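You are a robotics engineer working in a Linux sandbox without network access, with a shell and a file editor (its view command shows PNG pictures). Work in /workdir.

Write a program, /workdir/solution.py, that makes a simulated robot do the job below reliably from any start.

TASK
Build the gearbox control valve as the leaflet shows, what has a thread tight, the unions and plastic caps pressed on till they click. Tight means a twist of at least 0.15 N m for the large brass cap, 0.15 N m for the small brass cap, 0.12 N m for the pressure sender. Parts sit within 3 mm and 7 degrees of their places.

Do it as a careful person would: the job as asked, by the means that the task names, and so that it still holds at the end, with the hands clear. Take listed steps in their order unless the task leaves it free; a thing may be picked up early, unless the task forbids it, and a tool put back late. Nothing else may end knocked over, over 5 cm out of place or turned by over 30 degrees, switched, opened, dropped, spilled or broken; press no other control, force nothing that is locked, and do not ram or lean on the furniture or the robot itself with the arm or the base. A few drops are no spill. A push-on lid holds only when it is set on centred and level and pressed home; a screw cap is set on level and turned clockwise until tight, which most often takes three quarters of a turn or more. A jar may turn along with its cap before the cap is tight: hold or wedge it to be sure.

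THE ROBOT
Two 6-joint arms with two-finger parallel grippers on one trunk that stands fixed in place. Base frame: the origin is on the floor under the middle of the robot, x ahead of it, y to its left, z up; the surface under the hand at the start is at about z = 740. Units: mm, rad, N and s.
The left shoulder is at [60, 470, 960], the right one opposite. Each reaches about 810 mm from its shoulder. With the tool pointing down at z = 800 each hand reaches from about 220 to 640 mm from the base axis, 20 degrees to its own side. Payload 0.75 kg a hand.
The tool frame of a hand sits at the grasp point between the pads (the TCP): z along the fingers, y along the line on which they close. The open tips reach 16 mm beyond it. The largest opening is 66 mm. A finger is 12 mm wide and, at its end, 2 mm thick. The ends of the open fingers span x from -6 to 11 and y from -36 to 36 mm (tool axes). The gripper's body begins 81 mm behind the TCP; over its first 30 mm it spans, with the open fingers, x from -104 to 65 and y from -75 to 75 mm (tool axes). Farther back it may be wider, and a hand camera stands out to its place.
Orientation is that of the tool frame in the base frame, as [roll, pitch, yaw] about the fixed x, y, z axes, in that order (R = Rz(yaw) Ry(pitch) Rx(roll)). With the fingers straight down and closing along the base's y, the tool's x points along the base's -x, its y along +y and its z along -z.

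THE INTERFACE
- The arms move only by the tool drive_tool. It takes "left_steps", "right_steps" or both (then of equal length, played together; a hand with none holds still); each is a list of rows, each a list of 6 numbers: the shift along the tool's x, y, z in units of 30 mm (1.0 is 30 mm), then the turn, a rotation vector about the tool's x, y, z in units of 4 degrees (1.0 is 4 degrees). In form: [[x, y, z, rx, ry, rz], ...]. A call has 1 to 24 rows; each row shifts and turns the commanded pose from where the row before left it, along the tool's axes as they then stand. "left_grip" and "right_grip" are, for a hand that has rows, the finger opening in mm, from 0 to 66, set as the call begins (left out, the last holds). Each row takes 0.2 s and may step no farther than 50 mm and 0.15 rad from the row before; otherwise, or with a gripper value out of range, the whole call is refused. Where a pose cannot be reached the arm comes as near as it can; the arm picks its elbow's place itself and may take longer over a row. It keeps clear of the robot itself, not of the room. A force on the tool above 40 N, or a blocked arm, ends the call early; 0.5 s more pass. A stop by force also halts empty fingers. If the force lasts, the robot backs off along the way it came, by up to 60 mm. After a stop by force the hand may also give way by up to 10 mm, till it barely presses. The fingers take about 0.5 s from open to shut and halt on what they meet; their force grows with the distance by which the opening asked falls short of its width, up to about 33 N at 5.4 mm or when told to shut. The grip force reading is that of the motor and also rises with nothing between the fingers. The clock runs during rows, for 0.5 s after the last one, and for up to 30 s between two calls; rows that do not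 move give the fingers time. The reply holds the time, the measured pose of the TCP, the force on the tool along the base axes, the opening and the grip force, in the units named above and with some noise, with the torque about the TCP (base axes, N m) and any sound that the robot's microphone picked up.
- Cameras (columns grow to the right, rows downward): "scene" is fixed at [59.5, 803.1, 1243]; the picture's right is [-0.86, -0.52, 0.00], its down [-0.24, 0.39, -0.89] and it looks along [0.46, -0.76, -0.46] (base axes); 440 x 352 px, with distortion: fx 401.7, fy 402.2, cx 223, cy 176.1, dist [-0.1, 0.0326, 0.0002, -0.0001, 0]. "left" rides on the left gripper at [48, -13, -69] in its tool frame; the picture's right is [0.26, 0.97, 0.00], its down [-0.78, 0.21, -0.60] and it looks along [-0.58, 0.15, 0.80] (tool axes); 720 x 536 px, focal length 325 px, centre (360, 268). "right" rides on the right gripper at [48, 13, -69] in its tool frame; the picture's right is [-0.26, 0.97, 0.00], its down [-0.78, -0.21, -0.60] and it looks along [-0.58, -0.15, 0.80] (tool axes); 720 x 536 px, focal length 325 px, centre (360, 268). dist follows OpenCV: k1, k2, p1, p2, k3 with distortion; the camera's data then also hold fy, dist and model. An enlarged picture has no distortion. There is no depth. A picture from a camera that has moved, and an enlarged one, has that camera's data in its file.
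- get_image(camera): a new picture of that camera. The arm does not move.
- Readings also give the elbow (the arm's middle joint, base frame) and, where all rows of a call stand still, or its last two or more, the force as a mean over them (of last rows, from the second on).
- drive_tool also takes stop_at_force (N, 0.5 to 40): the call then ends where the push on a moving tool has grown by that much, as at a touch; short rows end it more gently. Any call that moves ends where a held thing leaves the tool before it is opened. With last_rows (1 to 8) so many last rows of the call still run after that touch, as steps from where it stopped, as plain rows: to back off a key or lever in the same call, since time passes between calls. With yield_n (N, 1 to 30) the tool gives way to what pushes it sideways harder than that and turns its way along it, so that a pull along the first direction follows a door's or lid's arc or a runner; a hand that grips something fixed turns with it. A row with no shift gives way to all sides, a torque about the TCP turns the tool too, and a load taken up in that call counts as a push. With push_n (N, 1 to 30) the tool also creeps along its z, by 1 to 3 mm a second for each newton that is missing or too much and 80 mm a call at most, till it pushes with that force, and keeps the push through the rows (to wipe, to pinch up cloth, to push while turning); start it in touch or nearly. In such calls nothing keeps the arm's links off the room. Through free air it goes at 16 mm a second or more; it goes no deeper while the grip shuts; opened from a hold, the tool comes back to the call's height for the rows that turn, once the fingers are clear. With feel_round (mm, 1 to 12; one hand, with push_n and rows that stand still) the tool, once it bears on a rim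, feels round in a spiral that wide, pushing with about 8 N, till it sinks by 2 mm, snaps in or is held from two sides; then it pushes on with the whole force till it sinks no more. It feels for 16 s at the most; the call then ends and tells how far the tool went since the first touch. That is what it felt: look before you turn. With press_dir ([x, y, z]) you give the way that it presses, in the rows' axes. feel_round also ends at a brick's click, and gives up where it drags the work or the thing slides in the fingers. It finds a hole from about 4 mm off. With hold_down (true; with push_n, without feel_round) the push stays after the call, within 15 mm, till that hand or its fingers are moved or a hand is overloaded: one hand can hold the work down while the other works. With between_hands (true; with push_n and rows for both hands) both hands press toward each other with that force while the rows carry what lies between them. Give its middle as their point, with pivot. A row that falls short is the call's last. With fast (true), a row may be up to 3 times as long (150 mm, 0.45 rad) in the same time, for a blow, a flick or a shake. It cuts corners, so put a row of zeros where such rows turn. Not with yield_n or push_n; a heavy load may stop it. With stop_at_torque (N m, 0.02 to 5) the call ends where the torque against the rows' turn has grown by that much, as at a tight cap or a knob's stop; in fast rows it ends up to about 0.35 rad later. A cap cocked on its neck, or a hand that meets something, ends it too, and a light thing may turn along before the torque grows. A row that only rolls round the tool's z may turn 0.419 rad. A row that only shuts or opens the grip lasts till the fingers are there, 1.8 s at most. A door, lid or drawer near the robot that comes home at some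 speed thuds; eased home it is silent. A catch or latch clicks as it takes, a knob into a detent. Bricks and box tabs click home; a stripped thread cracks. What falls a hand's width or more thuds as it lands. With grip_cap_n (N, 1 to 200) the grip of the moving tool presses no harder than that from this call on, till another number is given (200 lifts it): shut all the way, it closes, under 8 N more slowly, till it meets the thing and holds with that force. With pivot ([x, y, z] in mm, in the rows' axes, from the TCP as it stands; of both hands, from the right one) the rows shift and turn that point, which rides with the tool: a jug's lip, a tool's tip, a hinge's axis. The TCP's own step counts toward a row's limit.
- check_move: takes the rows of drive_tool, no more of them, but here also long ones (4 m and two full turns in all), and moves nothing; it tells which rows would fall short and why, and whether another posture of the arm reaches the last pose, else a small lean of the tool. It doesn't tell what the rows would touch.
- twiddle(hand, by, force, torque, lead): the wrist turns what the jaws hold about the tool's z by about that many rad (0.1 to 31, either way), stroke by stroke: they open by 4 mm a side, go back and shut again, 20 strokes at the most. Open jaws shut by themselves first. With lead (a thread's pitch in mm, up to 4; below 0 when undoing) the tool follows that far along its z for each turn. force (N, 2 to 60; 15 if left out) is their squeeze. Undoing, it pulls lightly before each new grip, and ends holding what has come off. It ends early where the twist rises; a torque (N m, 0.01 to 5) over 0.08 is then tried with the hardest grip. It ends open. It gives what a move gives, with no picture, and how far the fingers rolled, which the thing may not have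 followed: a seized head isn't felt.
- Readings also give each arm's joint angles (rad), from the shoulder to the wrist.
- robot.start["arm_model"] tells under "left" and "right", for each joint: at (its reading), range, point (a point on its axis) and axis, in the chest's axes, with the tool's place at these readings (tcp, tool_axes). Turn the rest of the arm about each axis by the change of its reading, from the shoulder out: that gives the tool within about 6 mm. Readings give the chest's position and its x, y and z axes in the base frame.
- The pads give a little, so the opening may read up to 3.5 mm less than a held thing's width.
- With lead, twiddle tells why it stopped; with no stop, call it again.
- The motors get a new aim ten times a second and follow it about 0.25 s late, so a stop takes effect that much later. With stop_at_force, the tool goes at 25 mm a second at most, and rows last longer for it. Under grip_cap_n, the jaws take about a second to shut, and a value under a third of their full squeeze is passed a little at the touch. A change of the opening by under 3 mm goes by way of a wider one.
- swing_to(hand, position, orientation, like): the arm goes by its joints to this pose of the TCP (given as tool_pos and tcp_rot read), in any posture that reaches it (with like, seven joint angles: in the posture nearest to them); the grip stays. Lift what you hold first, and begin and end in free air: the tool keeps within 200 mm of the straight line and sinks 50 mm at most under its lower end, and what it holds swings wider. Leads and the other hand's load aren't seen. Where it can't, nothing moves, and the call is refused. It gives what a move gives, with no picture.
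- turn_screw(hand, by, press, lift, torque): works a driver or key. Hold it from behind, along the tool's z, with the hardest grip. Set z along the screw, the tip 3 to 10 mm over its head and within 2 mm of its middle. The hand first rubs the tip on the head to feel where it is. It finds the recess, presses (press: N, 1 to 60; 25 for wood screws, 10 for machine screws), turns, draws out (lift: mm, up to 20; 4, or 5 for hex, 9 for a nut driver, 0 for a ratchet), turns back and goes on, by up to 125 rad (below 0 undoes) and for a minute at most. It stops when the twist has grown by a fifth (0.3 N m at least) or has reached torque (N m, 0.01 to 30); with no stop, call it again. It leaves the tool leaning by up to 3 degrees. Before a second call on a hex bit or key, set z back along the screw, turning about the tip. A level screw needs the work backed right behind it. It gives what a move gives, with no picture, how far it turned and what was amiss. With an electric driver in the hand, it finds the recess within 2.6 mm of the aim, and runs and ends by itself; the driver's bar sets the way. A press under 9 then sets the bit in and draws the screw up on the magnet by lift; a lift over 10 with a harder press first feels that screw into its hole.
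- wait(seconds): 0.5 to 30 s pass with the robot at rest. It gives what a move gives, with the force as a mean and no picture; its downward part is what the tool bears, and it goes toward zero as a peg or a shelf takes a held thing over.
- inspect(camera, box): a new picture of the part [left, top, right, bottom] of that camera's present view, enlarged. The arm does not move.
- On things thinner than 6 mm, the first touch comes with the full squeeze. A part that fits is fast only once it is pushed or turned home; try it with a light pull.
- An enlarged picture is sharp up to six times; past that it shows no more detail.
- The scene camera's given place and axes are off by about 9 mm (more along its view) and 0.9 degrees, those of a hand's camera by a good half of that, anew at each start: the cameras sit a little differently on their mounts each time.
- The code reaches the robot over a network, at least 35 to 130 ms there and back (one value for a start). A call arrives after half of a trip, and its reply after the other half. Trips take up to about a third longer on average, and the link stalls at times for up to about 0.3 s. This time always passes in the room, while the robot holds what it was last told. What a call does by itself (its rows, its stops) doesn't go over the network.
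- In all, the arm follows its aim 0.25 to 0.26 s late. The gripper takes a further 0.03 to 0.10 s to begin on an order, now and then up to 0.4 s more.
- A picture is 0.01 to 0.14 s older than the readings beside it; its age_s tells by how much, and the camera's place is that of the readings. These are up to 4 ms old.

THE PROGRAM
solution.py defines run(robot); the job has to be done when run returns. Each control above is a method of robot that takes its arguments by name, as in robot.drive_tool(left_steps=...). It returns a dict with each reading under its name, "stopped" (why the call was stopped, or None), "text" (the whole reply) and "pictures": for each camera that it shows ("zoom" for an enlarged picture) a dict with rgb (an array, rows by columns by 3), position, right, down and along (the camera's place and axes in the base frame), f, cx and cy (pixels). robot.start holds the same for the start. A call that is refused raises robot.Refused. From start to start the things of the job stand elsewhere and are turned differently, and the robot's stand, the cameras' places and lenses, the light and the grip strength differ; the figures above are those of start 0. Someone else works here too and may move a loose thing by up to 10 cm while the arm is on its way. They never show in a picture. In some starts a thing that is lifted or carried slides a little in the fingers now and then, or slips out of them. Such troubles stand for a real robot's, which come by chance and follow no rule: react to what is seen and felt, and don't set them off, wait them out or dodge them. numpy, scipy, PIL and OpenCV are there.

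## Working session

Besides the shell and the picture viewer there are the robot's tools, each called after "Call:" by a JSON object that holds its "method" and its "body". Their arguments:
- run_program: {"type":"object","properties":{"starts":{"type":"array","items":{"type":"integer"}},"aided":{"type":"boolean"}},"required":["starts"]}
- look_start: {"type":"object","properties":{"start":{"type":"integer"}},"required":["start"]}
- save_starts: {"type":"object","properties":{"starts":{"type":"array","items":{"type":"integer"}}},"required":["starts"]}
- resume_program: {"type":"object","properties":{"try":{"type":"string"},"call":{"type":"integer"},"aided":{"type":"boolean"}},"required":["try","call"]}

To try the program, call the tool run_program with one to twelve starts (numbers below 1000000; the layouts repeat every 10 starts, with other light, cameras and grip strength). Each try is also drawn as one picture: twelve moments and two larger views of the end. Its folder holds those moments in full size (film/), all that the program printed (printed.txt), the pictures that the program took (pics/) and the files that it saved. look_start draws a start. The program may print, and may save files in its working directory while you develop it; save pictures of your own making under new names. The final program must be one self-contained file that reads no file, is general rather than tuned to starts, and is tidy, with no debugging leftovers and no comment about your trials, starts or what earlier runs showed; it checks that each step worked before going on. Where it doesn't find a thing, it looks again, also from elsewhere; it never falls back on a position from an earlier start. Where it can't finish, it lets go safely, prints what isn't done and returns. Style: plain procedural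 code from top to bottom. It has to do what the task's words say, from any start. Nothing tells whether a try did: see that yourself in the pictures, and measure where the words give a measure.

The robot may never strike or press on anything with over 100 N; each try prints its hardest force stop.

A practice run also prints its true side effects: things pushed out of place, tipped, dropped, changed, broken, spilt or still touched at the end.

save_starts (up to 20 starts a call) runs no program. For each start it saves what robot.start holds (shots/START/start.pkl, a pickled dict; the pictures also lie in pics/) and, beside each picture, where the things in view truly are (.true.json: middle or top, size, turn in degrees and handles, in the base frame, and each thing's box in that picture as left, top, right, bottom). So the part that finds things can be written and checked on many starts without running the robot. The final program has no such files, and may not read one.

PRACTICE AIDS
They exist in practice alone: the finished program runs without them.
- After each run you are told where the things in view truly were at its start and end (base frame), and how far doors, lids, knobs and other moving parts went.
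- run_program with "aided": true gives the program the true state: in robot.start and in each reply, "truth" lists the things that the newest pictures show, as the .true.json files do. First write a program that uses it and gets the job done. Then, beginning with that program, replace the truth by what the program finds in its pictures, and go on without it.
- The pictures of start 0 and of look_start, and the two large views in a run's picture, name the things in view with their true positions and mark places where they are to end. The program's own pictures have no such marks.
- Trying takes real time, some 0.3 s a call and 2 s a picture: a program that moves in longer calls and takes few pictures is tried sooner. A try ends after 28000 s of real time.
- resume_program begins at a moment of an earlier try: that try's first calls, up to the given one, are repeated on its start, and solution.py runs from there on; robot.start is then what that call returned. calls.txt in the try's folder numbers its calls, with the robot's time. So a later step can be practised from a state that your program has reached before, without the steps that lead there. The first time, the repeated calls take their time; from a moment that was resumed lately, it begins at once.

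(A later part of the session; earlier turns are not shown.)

View /workdir/runs/027_start219/film.png

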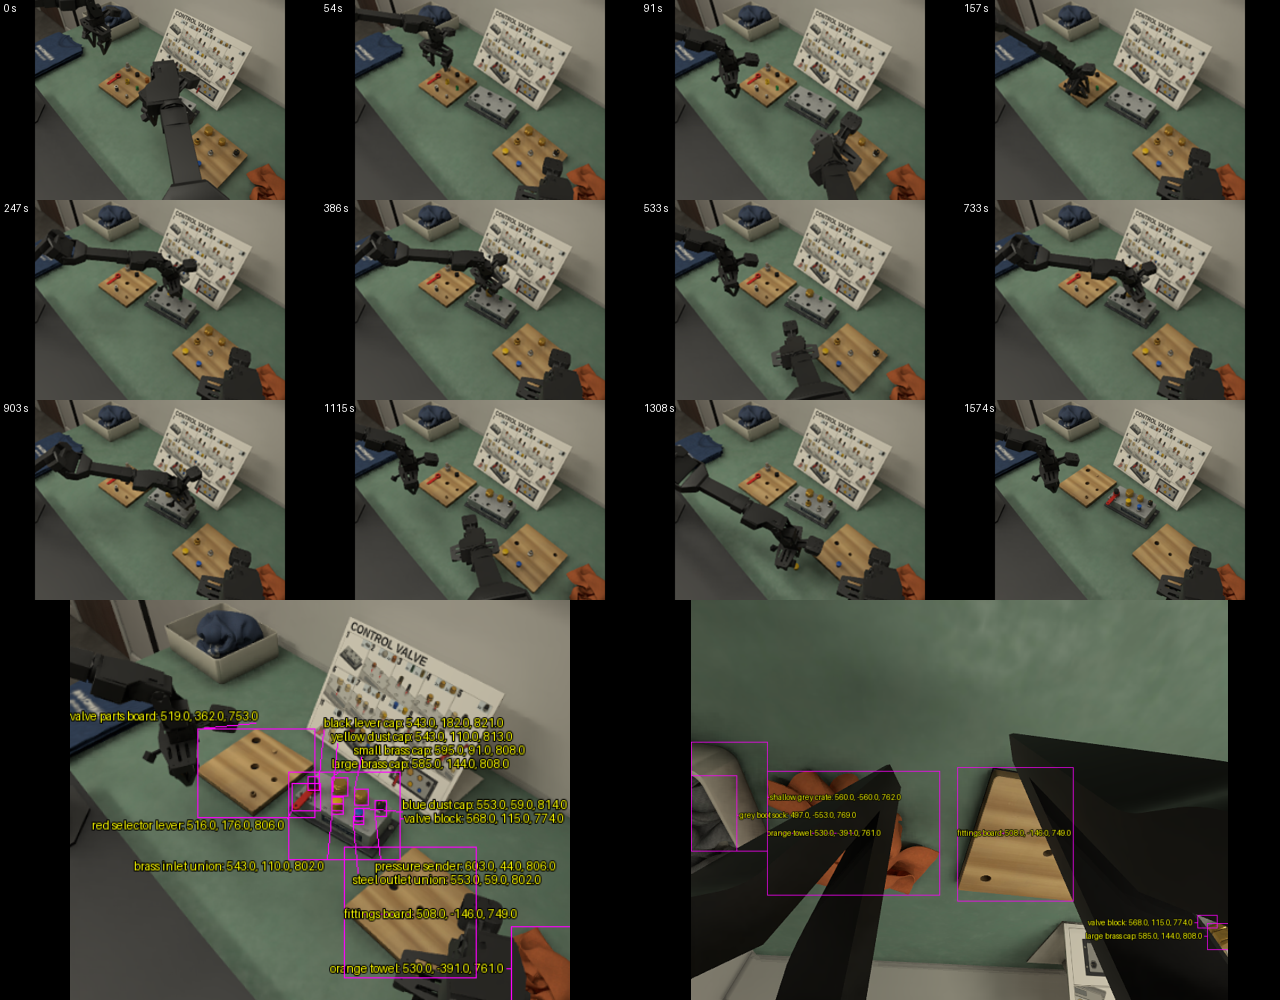

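```bash
cd /workdir; sed -n 620,1250p solution.py
```

```text
    return joined([some(segment(corners[k], corners[(k + 1) % 4], 50), slice(3, -3)) for k in range(4)])


def fixture_model(name):
    return block_edges if name == "block" else lambda eye: board_edges(name, eye)


def from_above(view, image, height, corner, size, cell):
    """A picture resampled on a level grid (rows along x), and where that is in plain view."""
    x, y = np.meshgrid(corner[0] + cell * np.arange(size[0]), corner[1] + cell * np.arange(size[1]), indexing="ij")
    world = relative(camera_pose(view), (np.zeros(3), np.eye(3)))
    pixels, depth = project(view, world, np.c_[x.ravel(), y.ravel(), np.full(x.size, height)])
    pixels = np.clip(pixels, -50, 2000).reshape(*x.shape, 2)
    seen = (depth.reshape(x.shape) > 20) & in_picture(view, pixels)
    return sample(image, pixels), seen & (sample(view["hidden"].astype(np.float32), pixels) < 0.5)


def tint(view):
    """Logarithms of red and blue against green, relative to the table's colour."""
    light = np.log(view["smooth"] + 4) - np.log(ARM[view["hand"]]["table colour"] + 4)
    return light[..., 0] - light[..., 1], light[..., 2] - light[..., 1]


def fixture_guesses(view, name):
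    """The likeliest places of a board (a wooden square) or of the block (six dark holes) in a picture."""
    cell, half = 2.0, 66
    corner, size = (250, -550 if name == "right board" else -200), (260, 420)
    height = TABLE_Z + FIXTURE_HEIGHT[name]
    red, blue = tint(view)
    if name == "block":
        light = np.log(view["rgb"].mean(2) + 4)
        top, seen = from_above(view, light, height, corner, size, cell)
        grey = from_above(view, ((red > 0.08) & (red < 0.45) & (blue > -0.1)).astype(np.float32), height, corner, size, cell)[0]
        pits = cv2.morphologyEx(cv2.GaussianBlur(top, (0, 0), 1.2), cv2.MORPH_BLACKHAT, np.ones((15, 15), np.uint8))
        evidence = cv2.dilate(np.minimum(cv2.GaussianBlur(pits, (0, 0), 1.5), 0.6) * seen, np.ones((3, 3), np.uint8))
        evidence *= cv2.blur(grey, (15, 15))
    else:
        wood, seen = from_above(view, ((red > 0.3) & (red < 0.85) & (blue < -0.1)).astype(np.float32), height, corner, size, cell)
        evidence = (2 * wood - 1) * seen
    x, y = np.mgrid[-half:half + 1, -half:half + 1] * cell
    guesses = []
    for yaw in np.radians(np.arange(-150, -29, 4) if name == "block" else np.arange(-134, -45, 4)):
        along, across = np.cos(yaw) * x + np.sin(yaw) * y, np.cos(yaw) * y - np.sin(yaw) * x
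        for scale in (0.92, 1.0, 1.08):
            if name == "block":
                shape = sum(np.hypot(along - scale * px, across - scale * py) < 3 for px, py, _, _ in PORTS.values())
                shape = shape / shape.sum() - 1.0 * (inside := (np.abs(along) < 90) & (np.abs(across) < 40)) / inside.sum()
            else:
                out = np.maximum(np.abs(along) - scale * HALF_SIZE[name][0], np.abs(across) - scale * HALF_SIZE[name][1])
                shape = 1.0 * (out < 0) - 2.0 * ((out > 0) & (out < 16))
            score = cv2.filter2D(evidence.astype(np.float32), -1, shape.astype(np.float32), borderType=cv2.BORDER_CONSTANT)
            if name != "block":
                side = corner[1] + cell * np.arange(size[1]) > 100
                score[:, side != (name == "left board")] = -1e9
            i, j = np.unravel_index(score.argmax(), score.shape)
            eye = camera_pose(view)[0]
            place = eye + (np.array([corner[0] + cell * i, corner[1] + cell * j, height]) - eye) / scale
            guesses.append((score[i, j], (place, rot_z(yaw))))
    return [pose for _, pose in sorted(guesses, key=lambda guess: -guess[0])[:8]]


def fit_fixture(view, name, loose):
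    """The pose of a board or the empty block in a picture, and how exact that is. None if it isn't found."""
    shots = [(view, camera_pose(view), fixture_model(name))]
    if loose:
        fits = [fit_edges(shots, guess, [20, 20, 20, 0.1, 0.1, 0.1], (14, 10, 6, 3, 2)) for guess in fixture_guesses(view, name)]
    else:
        fits = [fit_edges(shots, fixture_pose(name), [4, 4, 4, 0.03, 0.03, 0.03], reaches) for reaches in ((10, 6, 3, 2), (4, 2, 2))]
    pose, share, count, information = max(fits, key=lambda fit: fit[2])
    return (pose, information) if share >= 0.6 and count >= (110 if name == "block" else 80) else None


def note_fixture(name, pose):
    FIXTURES[name] = np.r_[pose[0][:2], TABLE_Z + FIXTURE_HEIGHT[name], np.radians(yaw_of(pose[1]))]


def sight_fixture(view, name, loose=False):
    """Fits the block or a board in a picture and keeps the result for the calibration. True if it was found."""
    found = fit_fixture(view, name, loose)
    if found is None:
        return False
    pose, information = found
    if name not in FIXTURES:
        note_fixture(name, pose)
    SIGHTINGS.append({"hand": view["hand"], "q": view["q"], "name": name, "pose": relative(camera_pose(view), pose),
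                      "weight": weight_of(information, [0.15, 0.15, 0.15, 0.002, 0.002, 0.001])})
    return True


def weight_of(information, floor):
    """The matrix that turns a pose difference into residuals, trusting no value to less than its floor."""
    covariance = np.linalg.inv(information + 1e-6 * np.eye(6)) + np.diag(np.square(floor))
    return np.linalg.cholesky(np.linalg.inv(covariance)).T


def calibrate():
    """Solves for the errors of both arms and the places of the fixtures from all sightings so far."""
    names = list(FIXTURES)
    usual = np.r_[np.zeros(6), 0, 0, 0.0003, 0.0045, 0.002, 0, np.zeros(6)]
    spread = np.r_[0.03, 0.02, 0.02, 0.06, 0.03, 0.06, 1e-5, 0.0003, 0.0006, 0.003, 0.003, 1e-5, [0.008] * 3, [8] * 3]

    def residuals(x):
        errors = dict(zip(HANDS, x[:36].reshape(2, 18)))
        places = dict(zip(names, x[36:].reshape(-1, 4)))
        out = [(errors[hand] - usual) / spread for hand in HANDS]
        out += [[(places[name][2] - TABLE_Z - FIXTURE_HEIGHT[name]) / 0.3] for name in names]
        for hand in HANDS:
            tool, weight = ARM[hand]["fingers"]
            out.append(weight @ difference(tool, relative(camera_mount(hand, errors[hand]), (np.zeros(3), np.eye(3)))))
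        for seen in SIGHTINGS:
            predicted = relative(camera_pose(seen, errors[seen["hand"]]), fixture_pose(seen["name"], places[seen["name"]]))
            miss = seen["weight"] @ difference(seen["pose"], predicted)
            out.append(miss / (1 + miss @ miss / 25)**0.25)
        return np.concatenate(out)

    x = np.concatenate([ARM[hand]["errors"] for hand in HANDS] + [FIXTURES[name] for name in names])
    x = least_squares(residuals, x, x_scale="jac", max_nfev=12).x
    for k, hand in enumerate(HANDS):
        ARM[hand]["errors"] = x[18 * k:18 * k + 18]
    FIXTURES.update(zip(names, x[36:].reshape(-1, 4)))


# ---------------------------------------------------------------- survey and calibration

CLEAR_Z = 875.0
PARK = {"left": (np.array([330.0, 300.0, 900.0]), leaning(-25, 0)), "right": (np.array([330.0, -300.0, 900.0]), leaning(25, 0))}
SEARCH_POSES = {  # TCP, yaw, lean
    ("left", "block"): [((400, 170, 980), -15, 27), ((420, 120, 940), -25, 25), ((380, 200, 930), -25, 20), ((440, 160, 960), -5, 25)],
    ("left", "left board"): [((380, 330, 1000), -5, 22), ((420, 380, 960), -10, 10), ((400, 300, 940), 15, 15)],
    ("right", "right board"): [((380, -200, 1000), 10, 22), ((420, -240, 960), 25, 15), ((400, -160, 940), 5, 20)],
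    ("right", "block"): [((380, -60, 960), 40, 30), ((410, -40, 920), 35, 32), ((360, -20, 930), 30, 30)]}
CALIBRATION_VIEWS = {  # fixture, yaw off the arm's bearing, lean, distance of the camera
    "left": [("block", 35, 30, 190), ("block", -20, 15, 190), ("block", 10, 35, 150), ("block", 30, 10, 160), ("block", -10, 30, 170),
             ("left board", -25, 25, 210), ("left board", 25, 5, 220), ("left board", 0, 35, 200)],
    "right": [("block", -25, 35, 210), ("block", 10, 35, 230), ("right board", -30, 30, 210), ("right board", 25, 10, 210),
              ("right board", -10, 5, 230), ("right board", 15, 35, 190)]}


def viewing_pose(hand, target, yaw, lean, distance):
    """A pose within reach that shows the target above the fingertips."""
    ray = np.array([-0.33, 0.09 if hand == "left" else -0.09, 0.94])
    choices = []
    for other_lean in range(0, 42, 2):
        for farther in range(0, 200, 20):
            R = leaning(bearing(hand, target) + yaw, other_lean)
            p = target - R @ (ARM[hand]["mount"][0] + ray * (distance + farther))
            p[2] = max(p[2], CLEAR_Z)
            choices.append((1000 * max(awkwardness(hand, p, R), 0) + abs(other_lean - lean) + farther / 2, (p, R)))
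    return min(choices, key=lambda choice: choice[0])[1]


def park(robot, hand):
    if np.linalg.norm(true_pose(hand)[0] - PARK[hand][0]) > 25:
        travel(robot, hand, PARK[hand], CLEAR_Z)


def make_room_for(robot, hand):
    park(robot, "right" if hand == "left" else "left")


def find_fingers(robot, hand):
    for shift in ((0, 0, -50), (-30, 30, -30), (0, -60, -40)):
        views = []
        for opening in (30, 66):
            travel(robot, hand, (PARK[hand][0] + shift, PARK[hand][1]), grip=opening, rest=4)
            views.append(make_view(hand, robot.get_image(camera=hand)["pictures"][hand]))
        pose, share, _, information = fit_fingers(views)
        if share > 0.8:
            ARM[hand]["fingers"] = pose, weight_of(information, [0.1, 0.05, 0.1, 0.004, 0.002, 0.002])
            ARM[hand]["table colour"] = np.median(views[0]["rgb"][10:120].reshape(-1, 3), 0)
            return
    raise Trouble(f"the {hand} camera does not show its fingers")


def find_fixture(robot, hand, name):
    for p, yaw, lean in SEARCH_POSES[hand, name]:
        travel(robot, hand, (np.array(p, float), leaning(yaw, lean)), rest=2)
        if sight_fixture(look(robot, hand), name, loose=True):
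            calibrate()
            return
    raise Trouble(f"the {hand} camera does not find the {name}")


def survey(robot):
    for hand in ("right", "left"):
        find_fingers(robot, hand)
    calibrate()
    for hand in HANDS:
        find_fixture(robot, hand, hand + " board")
        find_fixture(robot, hand, "block")
        found = 0
        for name, yaw, lean, distance in CALIBRATION_VIEWS[hand]:
            travel(robot, hand, viewing_pose(hand, FIXTURES[name][:3], yaw, lean, distance), CLEAR_Z, rest=2)
            view = look(robot, hand)
            if sight_fixture(view, name) or sight_fixture(view, name, loose=True):
                found += 1
                calibrate()
        if found < 3:
            raise Trouble(f"the {hand} arm could not be calibrated")
        travel(robot, hand, PARK[hand])


# ---------------------------------------------------------------- the parts
# A part's frame has its origin in the middle of its foot and z along its axis. A profile lists (radius, height)
# from the foot up, with the rim of a bore at either end; a hexagon is (width across flats, from, to).

PARTS = {  # grip: height and width; slot: the board and the foot's place on it; falls: the other tilts at which it can rest
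    "piston": {"grip": (17, 20), "slot": ("left board", 66, 66, 0), "falls": [90],
               "profile": [(10, 0.6), (10, 4.5), (10, 6.4), (10, 14.7), (10, 16.6), (10, 20.5), (8.8, 21.8)]},
    "ball": {"grip": (9.5, 14), "slot": ("left board", 66, -66, 7), "falls": [], "profile": [(7, 0), (7, 14)]},
    "yellow spring": {"grip": (27, 19), "slot": ("left board", 0, 0, -14), "falls": [90], "profile": [(9.5, 0), (9.5, 34), (7.4, 34)]},
    "green spring": {"grip": (27, 14), "slot": ("left board", 66, 0, -14), "falls": [90], "profile": [(6.6, 0), (6.6, 34), (5, 34)]},
    "large brass cap": {"grip": (14, 32), "slot": ("right board", -66, 66, 0), "falls": [90, 180], "hexagon": (32, 0.6, 20),
                        "profile": [(14.3, 0.3), (14.7, 20), (14.7, 24.2), (14.2, 24.8)]},
    "small brass cap": {"grip": (14, 25), "slot": ("right board", 0, 66, 0), "falls": [90, 180], "hexagon": (24.8, 0.7, 20.3),
                        "profile": [(11, 0.3), (11.4, 20.3), (11.4, 24.2), (10.7, 24.8)]},
    "pressure sender": {"grip": (27, 20), "slot": ("right board", 66, 66, -8), "falls": [91], "hexagon": (21.8, 8, 16.5),
                        "profile": [(6.8, 0), (6.8, 8), (10, 16.5), (10, 30.5), (9.1, 31.3)]},
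    "strainer": {"grip": (23, 17), "slot": ("left board", 0, -66, 0), "falls": [90, 180],
                 "profile": [(7.9, 0), (7.9, 4.2), (7.9, 25.7), (8.2, 26.2), (8.2, 29.2), (4.85, 29.2)]},
    "inlet union": {"grip": (28, 14), "slot": ("right board", -66, 0, -10), "falls": [68, 90, 111, 180],
                    "profile": [(8.35, 0), (8.35, 10), (12.4, 10), (12.4, 18.2), (6.85, 18.2), (6.85, 32.4), (5, 33.8)]},
    "outlet union": {"grip": (28, 10), "slot": ("right board", 0, 0, -10), "falls": [68, 90, 109, 180],
                     "profile": [(5.9, 0), (5.9, 10), (9.9, 10), (9.9, 18.1), (5, 18.2), (5, 32.6), (3.1, 34)]},
    "yellow dust cap": {"grip": (15.5, 22), "slot": ("right board", -66, -66, 0), "falls": [84, 180],
                        "profile": [(7.1, 0), (9.55, 0), (9.55, 14.7), (11.05, 14.7), (11.05, 17.2)]},
    "blue dust cap": {"grip": (15.5, 18), "slot": ("right board", 0, -66, 0), "falls": [84, 180],
                      "profile": [(5.2, 0), (7.4, 0), (7.4, 14.9), (9.1, 14.9), (9.1, 17.4)]},
    "spool": {"grip": (50, 14), "slot": ("left board", -66, 66, -14), "falls": [83, 108],
              "profile": [(10.9, 0), (10.9, 30.7), (14.8, 30.7), (14.8, 35.8), (6.8, 36.2), (6.8, 60.2)]},
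    "lever": {"grip": (10, 28), "slot": ("left board", -66, 0, 0), "falls": [], "profile": [(14.2, 0), (14.2, 11.7), (7.5, 11.7)]},
    "black cap": {"grip": (11, 22), "slot": ("left board", 0, 66, 0), "falls": [90, 180],
                  "profile": [(7.1, 0), (11.05, 0), (11.05, 15), (10.1, 17.2)]}}
LEVER_ARM = (8.0, 68.0, 6.0)  # half its width, its length from the hub's axis, the height of its top


def inside_part(part, points):
    """Whether points lie well within the part, its bore taken as filled."""
    radii, heights = np.array(part["profile"], float).T
    radius, z = np.hypot(points[..., 0], points[..., 1]), points[..., 2]
    limit = np.interp(z, heights + 1e-3 * np.arange(len(heights)), radii)
    inside = (z > heights[0] + 0.1) & (z < heights[-1] - 0.1) & (radius < limit - 0.2)
    if "hexagon" in part:
        flats, low, high = part["hexagon"]
        angle = np.arctan2(points[..., 1], points[..., 0]) % (np.pi / 3) - np.pi / 6
        inside |= (z > low + 0.1) & (z < high - 0.1) & (radius * np.cos(angle) < flats / 2 - 0.8)
    return inside


def part_edges(name, eye, above=-1.0, round_only=False):
    """The part's rims and outlines that an eye can see, leaving out what lies lower on it than above."""
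    part = PARTS[name]
    if name == "ball":
        sight = eye - 7 * UP
        distance = np.linalg.norm(sight)
        points, tangents, polarity = circle(UP * 49 / distance, 7 * np.sqrt(1 - 49 / distance**2), 48)
< truncated lines 257-338 >
...ame]
    place = np.array([*PORTS[port][:2], end if height is None else height], float)
    return compose(fixture_pose("block") if block is None else block, (place, np.eye(3)))


def rim_height(name):
    return PORTS[MOUNTS[name][0]][2]


def stands_out(name):
    return MOUNTS[name][2] + part_height(name) > 10


def whereabouts(name):
    return PLACES.get(name, (slot_pose(name), TABLE_Z + BOARD_HEIGHT))


def other_parts(name):
    """Name and pose of all other parts that can be seen or be in the way."""
    return [(other, mount_pose(other) if other in MOUNTED else whereabouts(other)[0])
            for other in PARTS if other != name and (other not in MOUNTED or stands_out(other))]


def floor_heights(points, margin=0.0, block_margin=0.0):
    heights = np.full(len(points), TABLE_Z)
    for name, half in HALF_SIZE.items():
        p, R = fixture_pose(name)
        over = np.abs((points - p) @ R)[:, :2] < np.add(half, block_margin if name == "block" else margin)
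        heights[over.all(1)] = TABLE_Z + FIXTURE_HEIGHT[name]
    return heights


def has_fallen(pose):
    return pose[1][2, 2] < 0.99


def middle_of(name, pose):
    return pose[0] + pose[1][:, 2] * part_height(name) / 2


def hidden_below(pose, floor):
    """How much of a part's length is sunk into the floor, less a little."""
    return -1.0 if has_fallen(pose) else floor - pose[0][2] - 0.5


def mounted_edges(name, eye):
    """The round edges of a mounted part in the block's frame."""
    foot = mount_pose(name, block=(0.7 * UP, np.eye(3)))[0]  # the edges of the block itself are chamfered by that much
    points, tangents, polarity = part_edges(name, eye - foot, rim_height(name) + 0.5 - foot[2], round_only=True)
    return points + foot, tangents, polarity


def block_shots(view, hiding):
    """Shots of the block and of each part that sits firmly on it, with what is nearer to the camera left out."""
    camera, shots = camera_pose(view), []
    view = covered(view, hiding)
    standing = [name for name in MOUNTED if stands_out(name)]
    for name in sorted(standing, key=lambda name: np.linalg.norm(mount_pose(name, MOUNTS[name][2] + 12)[0] - camera[0])):
        if MOUNTS[name][3] != "drop":
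            shots.append((view, camera, lambda eye, name=name: mounted_edges(name, eye)))
        view = covered(view, [(name, mount_pose(name))])
    return shots + [(view, camera, block_edges)]


def find_block(view, hiding, reach=16, turn=6):
    """The block's pose as this picture shows it, within a reach and a turn in degrees of where it was.
    hiding lists (name, pose) of parts in the way that aren't mounted yet."""
    camera, block, shots = camera_pose(view), fixture_pose("block"), block_shots(view, hiding)
    fits = [fit_edges(shots, block, [1, 1, 1, 0.005, 0.005, 0.01], (5, 3, 2))]
    if fits[0][1] < 0.7:
        step = 0.5 + reach / 55
        shifts = np.mgrid[-reach:reach:step, -reach:reach:step, 0:1].reshape(3, -1).T
        for angle in np.radians(np.arange(-turn, turn + 1, 2)):
            pose = nudged(block, np.array([0, 0, 0, 0, 0, angle]))
            seen = [(free, outline(free, relative(camera, pose), model(relative(pose, camera)[0]))[0]) for free, _, model in shots]
            scores = sum(len(edges[0]) * edge_scores(free, relative(camera, pose), some(edges, slice(None, None, 2)), shifts)
                         for free, edges in seen if len(edges[0]))
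            guess = nudged(pose, np.r_[shifts[np.argmax(scores)], 0, 0, 0])
            fits.append(fit_edges(shots, guess, [2, 2, 1, 0.005, 0.005, 0.03], (7, 5, 3, 2)))
    pose, share, count, _ = max(fits, key=lambda fit: fit[2])
    if share < 0.5 or count < 30:
        LOST["block"] = block[0]
        raise Trouble("the block is not where it was")
    LOST.pop("block", None)
    note_fixture("block", pose)
    return pose


def search_block(robot):
    make_room_for(robot, "left")
    for yaw, lean, distance in SEARCH_VIEWS * 2:
        travel(robot, "left", viewing_pose("left", FIXTURES["block"][:3], yaw, lean, distance + 40), CLEAR_Z, grip=66, rest=2)
        try:
            return find_block(look(robot, "left"), [], 110, 30)
        except Trouble:
            continue
    raise Trouble("the block is not found")


def part_shots(views, name, above):
    return [(view, camera_pose(view), lambda eye: part_edges(name, eye, above)) for view in views]


def fit_resting(views, name, pose, floor, reaches, height_doubt=0.5):
    """Fits a part that stands or lies on a floor, from a guess of its pose."""
    upright_axis = np.abs(pose[1][2]) > 0.7
    doubt = np.r_[np.where(upright_axis, height_doubt, 2), np.where(upright_axis, 0.1, 0.06 if has_fallen(pose) else 0.004)]
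    return fit_edges(part_shots(views, name, hidden_below(pose, floor)), pose, doubt, reaches)


def shift_scores(view, name, pose, above, shifts, every=1):
    """How well a part matches a picture for each shift from a pose, in the base's axes."""
    camera = camera_pose(view)
    edges = some(part_edges(name, relative(pose, camera)[0], above), slice(None, None, every))
    return edge_scores(view, relative(camera, pose), edges, shifts @ pose[1])


def locate(view, name, pose, floor):
    """Finds a part within some millimetres of a pose. Returns its pose and how well it matches."""
    shifts = np.mgrid[-12:12.1:0.6, -12:12.1:0.6, 0:1].reshape(3, -1).T
    scores = shift_scores(view, name, pose, hidden_below(pose, floor), shifts)
    fits = [fit_resting([view], name, (pose[0] + shift, pose[1]), floor, (3, 2, 2)) for shift in best_shifts(scores, shifts, 1.5, 3)]
    return max(fits, key=lambda fit: fit[2])[:2]


def resting_poses(name):
    """The ways in which a part can stand or lie on a floor, about the origin."""
    poses = []
    for tilt in [0] + PARTS[name]["falls"]:
        turns = 24 if tilt % 180 or name == "lever" else 4 if "hexagon" in PARTS[name] else 1
        for heading in np.radians(15 * np.arange(turns)):
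            R = rot_z(heading) @ rot_y(np.radians(tilt)) @ rot_z(np.pi / 2)
            poses.append((middle_height(name, R[2, 2]) * UP - R[:, 2] * part_height(name) / 2, R))
    return poses


def likely_poses(view, name, centre, count):
    """The poses on the table, a board or the block within 125 mm of a point that match a picture best, with their floors.
    Only a few are taken at any one place, so that a faint part is not crowded out."""
    camera, guesses = camera_pose(view), []
    xx, yy, _, free = cv2.split(slopes_of(view))
    busy = cv2.GaussianBlur(np.minimum(xx + yy, 6) * free, (0, 0), 7)
    for tile in centre * [1, 1, 0] + np.mgrid[-100:101:50, -100:101:50, 0:1].reshape(3, -1).T:
        shifts = np.mgrid[-24:25:1.5, -24:25:1.5, 0:1].reshape(3, -1).T
        floors = floor_heights(tile + shifts)
        pixels = project(view, relative(camera, (tile, np.eye(3))), shifts + np.outer(floors + 10, UP))[0]
        worthwhile = in_picture(view, pixels) & (sample(busy, np.clip(pixels, 0, 9999)[None])[0] > 1.0)
        worthwhile &= floor_heights(tile + shifts, 4, 15) == floors
        for floor in np.unique(floors[worthwhile]):
            places = shifts[worthwhile & (floors == floor)]
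            for p, R in resting_poses(name):
                scores = shift_scores(view, name, (tile + floor * UP + p, R), -1.0, places, 3)
                guesses.append((scores.max(), (tile + floor * UP + p + places[scores.argmax()], R), floor))
    chosen = []
    for _, pose, floor in sorted(guesses, key=lambda guess: -guess[0])[:6 * count]:
        if sum(np.linalg.norm(middle_of(name, pose) - middle_of(name, other)) < 25 for other, _ in chosen) < 14:
            chosen.append((pose, floor))
    return chosen[:count]


def leaning_poses(views, name, mouth):
    """The poses in which a part is caught askew in the mouth of a hole that match the pictures best."""
    shifts, guesses = np.mgrid[-4.5:4.6:1.5, -4.5:4.6:1.5, -3:3.1:1.5].reshape(3, -1).T, []
    for tilt, heading in np.radians(np.mgrid[14:48:11, 0:360:15].reshape(2, -1).T):
        R = rot_z(heading) @ rot_y(tilt) @ rot_z(np.pi / 2)
        foot = mouth + 3 * UP - 6 * R[:, 2]
        scores = sum(shift_scores(view, name, (foot, R), 6.0, shifts, 2) for view in views)
        guesses.append((scores.max(), (foot + shifts[scores.argmax()], R)))
    return [pose for _, pose in sorted(guesses, key=lambda guess: -guess[0])[:6]]


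def likeliest(name, finds):
    """Of finds (share of the edges seen, pose, floor), the best; one near where the part is expected counts for a little more."""
    return max(finds, key=lambda find: find[0] - min(np.linalg.norm((find[1][0] - LOST[name])[:2]), 150) / 1800)


def spot_part(views, name, centre):
    """Where two pictures agree best on a part: in its slot or at its port, upright or askew, or loose.
    Returns the share of its edges that they show there, its pose and its floor."""
    views = [covered(view, other_parts(name)) for view in views]
    guesses = [(slot_pose(name), TABLE_Z + BOARD_HEIGHT)] + [guess for view in views for guess in likely_poses(view, name, centre, 80)]
    if stands_out(name):
        port, rim = mount_pose(name), FIXTURES["block"][2] + rim_height(name)
        heights = np.outer(np.arange(0, 60, 0.5), UP)
        port = raised(port, heights[shift_scores(views[0], name, port, part_height(name) - 8, heights).argmax(), 2])
        guesses.append((port, max(rim, port[0][2])))
    mouths = [mount_pose(name, MOUNTS[name][1])[0]] + [slot_pose(name)[0] - PARTS[name]["slot"][3] * UP] * (PARTS[name]["slot"][3] < 0)
    for mouth in mouths if PARTS[name]["falls"] else []:
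        guesses += [(pose, mouth[2]) for pose in leaning_poses(views, name, mouth)]
    fits = []
    for guess, floor in guesses:
        pose, _, count, _ = fit_resting(views, name, guess, floor, (5, 3, 2), 1.5)
        total = sum(len(model(relative(pose, camera)[0])[0]) for _, camera, model in part_shots(views, name, hidden_below(pose, floor)))
        middle = middle_of(name, pose)
        rests = abs(middle[2] - middle_of(name, guess)[2]) < 3.5 and floor_heights(middle[None], 0, 12)[0] < floor + 1
        misses = sum(np.linalg.norm(pose[0] - place) < 8 for place in MISSED)
        fits.append((rests * 0.7**misses * count / max(total, 60), pose, floor))
    return likeliest(name, fits)


def search(robot, name):
    """Looks for a part that has been moved or has fallen: first where it is expected, then all over the table."""
    near, finds = LOST[name], []
    others = [np.array([x, y, TABLE_Z]) for x in (370.0, 540.0) for y in range(-270, 451, 180)]
    for centre in [near] + sorted(others, key=lambda other: np.linalg.norm(other - near)):
        hand, views = "left" if centre[1] > -20 else "right", []
        make_room_for(robot, hand)
        target = np.r_[centre[:2], TABLE_Z + 20] - 20 * arm_axes(hand, centre)[:, 0]
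        for yaw, lean, distance in SEARCH_VIEWS:
            travel(robot, hand, viewing_pose(hand, target, yaw, lean, distance), CLEAR_Z, grip=66, rest=2)
            views.append(look(robot, hand))
        board = fit_fixture(views[0], hand + " board", False) or fit_fixture(views[0], hand + " board", True)
        if board is not None and np.linalg.norm(board[0][0] - FIXTURES[hand + " board"][:3]) < 120:
            note_fixture(hand + " board", board[0])
        finds.append(spot_part(views, name, centre))
        if finds[-1][0] > 0.62:
            break
    share, pose, floor = likeliest(name, finds)
    if share < 0.4:
        raise Trouble(f"the {name} is not found")
    PLACES[name] = pose, floor
    del LOST[name]


# ---------------------------------------------------------------- handling

PAD = np.array([2.5, 0.0, 11.0])
TIP_CORNERS = np.array([[8.55, 0.0, 16.0], [-1.6, 0.0, 16.0]])
FINGER_EDGES = (((8.14, 1.9, 16), (21, 30, -48)), ((8.55, 0, 16), (20, 4, -40)), ((-1.6, 0, 16), (-30, 8, -64)))
FINGER_POINTS = np.vstack([np.linspace(tip, root, 9) for tip, root in FINGER_EDGES])
BODY_POINTS = np.array([(x, y, -81) for x in range(-104, 66, 13) for y in range(-72, 73, 12) if abs(x) < 30 or abs(y) < 40]
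                       + [(x, y, z) for x, z in ((63, -57), (75, -75), (65, -111), (-104, -111)) for y in (-35, 0, 35)])
STAND_FRONT, STAND_TOP = 225.0, 850.0  # of the robot's own stand, with a margin
MOST_LEAN = 40
LEANS = (-35, 55)  # beyond these, the gripper's body comes too near the table
TABLE_SPOTS = [np.array([330.0, y, TABLE_Z]) for y in range(-40, -221, -30)]
SPARE_SPOTS = np.array([(x, y, TABLE_Z) for x in (320, 360, 400) for y in range(-220, 181, 50)])


def by_flats(name):
    return name.endswith("brass cap")


def grip_pose(name, pose, R):
    """The tool's pose, turned as R, with the pads on a part."""
    return pose[0] + PARTS[name]["grip"][0] * pose[1][:, 2] - R @ PAD, R


def carrying_height(name):
    return max(CLEAR_Z, 850 + PARTS[name]["grip"][0])


def hand_points(name, tool):
    """Points on the gripper's body and on the fingers, opened for a part."""
    finger = FINGER_POINTS + [0, PARTS[name]["grip"][1] / 2 + 7, 0]
    return np.vstack([finger, finger * [1, -1, 1], BODY_POINTS]) @ tool[1].T + tool[0]


def crowding(name, tool):
    """Above 0 where the hand would run into the table, a board, the block, another part or the robot's stand."""
    points = hand_points(name, tool)
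    heights = np.where(points[:, 0] < STAND_FRONT, STAND_TOP, floor_heights(points, 3, 3))
    for other, (foot, _) in other_parts(name):
        near = np.linalg.norm((points - foot)[:, :2], axis=1) < rings_of(other)[:, 0].max() + 4
        heights[near] = np.maximum(heights[near], foot[2] + part_height(other) + 2)
    return max((heights - points[:, 2]).max(), 0) / 20


def grip_strain(hand, name, foot, yaw, lean, sweep=0):
    """The awkwardness of holding a part at a place, above and beyond it, and of turning it either way by sweep."""
    beyond = arm_axes(hand, foot) @ [8, 0, 25]
    poses = [grip_pose(name, (foot + shift, np.eye(3)), leaning(yaw + turn, lean)) for shift, turn in ((beyond, 0), (0, -sweep), (0, 0), (0, sweep))]
    return max([0] + [awkwardness(hand, *pose) for pose in poses])


def flat_yaws(pose, near):
    """The three yaws nearest to a given one in which the fingers lie on the flats of a hexagon."""
    first = (yaw_of(pose[1]) - near + 30) % 60 - 30
    return near + np.array(sorted(first + np.array([-60, 0, 60]), key=abs))


def grip_yaws(hand, name, pose):
    """The yaws in which the fingers can close on an upright part, the easiest first."""
    if name == "lever":
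        return yaw_of(pose[1]) + 90 + np.array([0, -10, 10, -20, 20, -30, 30])
    if by_flats(name):
        return flat_yaws(pose, bearing(hand, pose[0]))
    return bearing(hand, pose[0]) + np.array([0, -10, 10, -20, 20, -30, 30, -45, 45, -60, 60, -80, 80])


def plan_grip(hand, name, source, target, sweep=0):
    """How a hand can take a part and bring it to a target pose: the strain, the least lean, the yaws at both ends."""
    plans = []
    for lean in range(8, MOST_LEAN + 1, 2):
```

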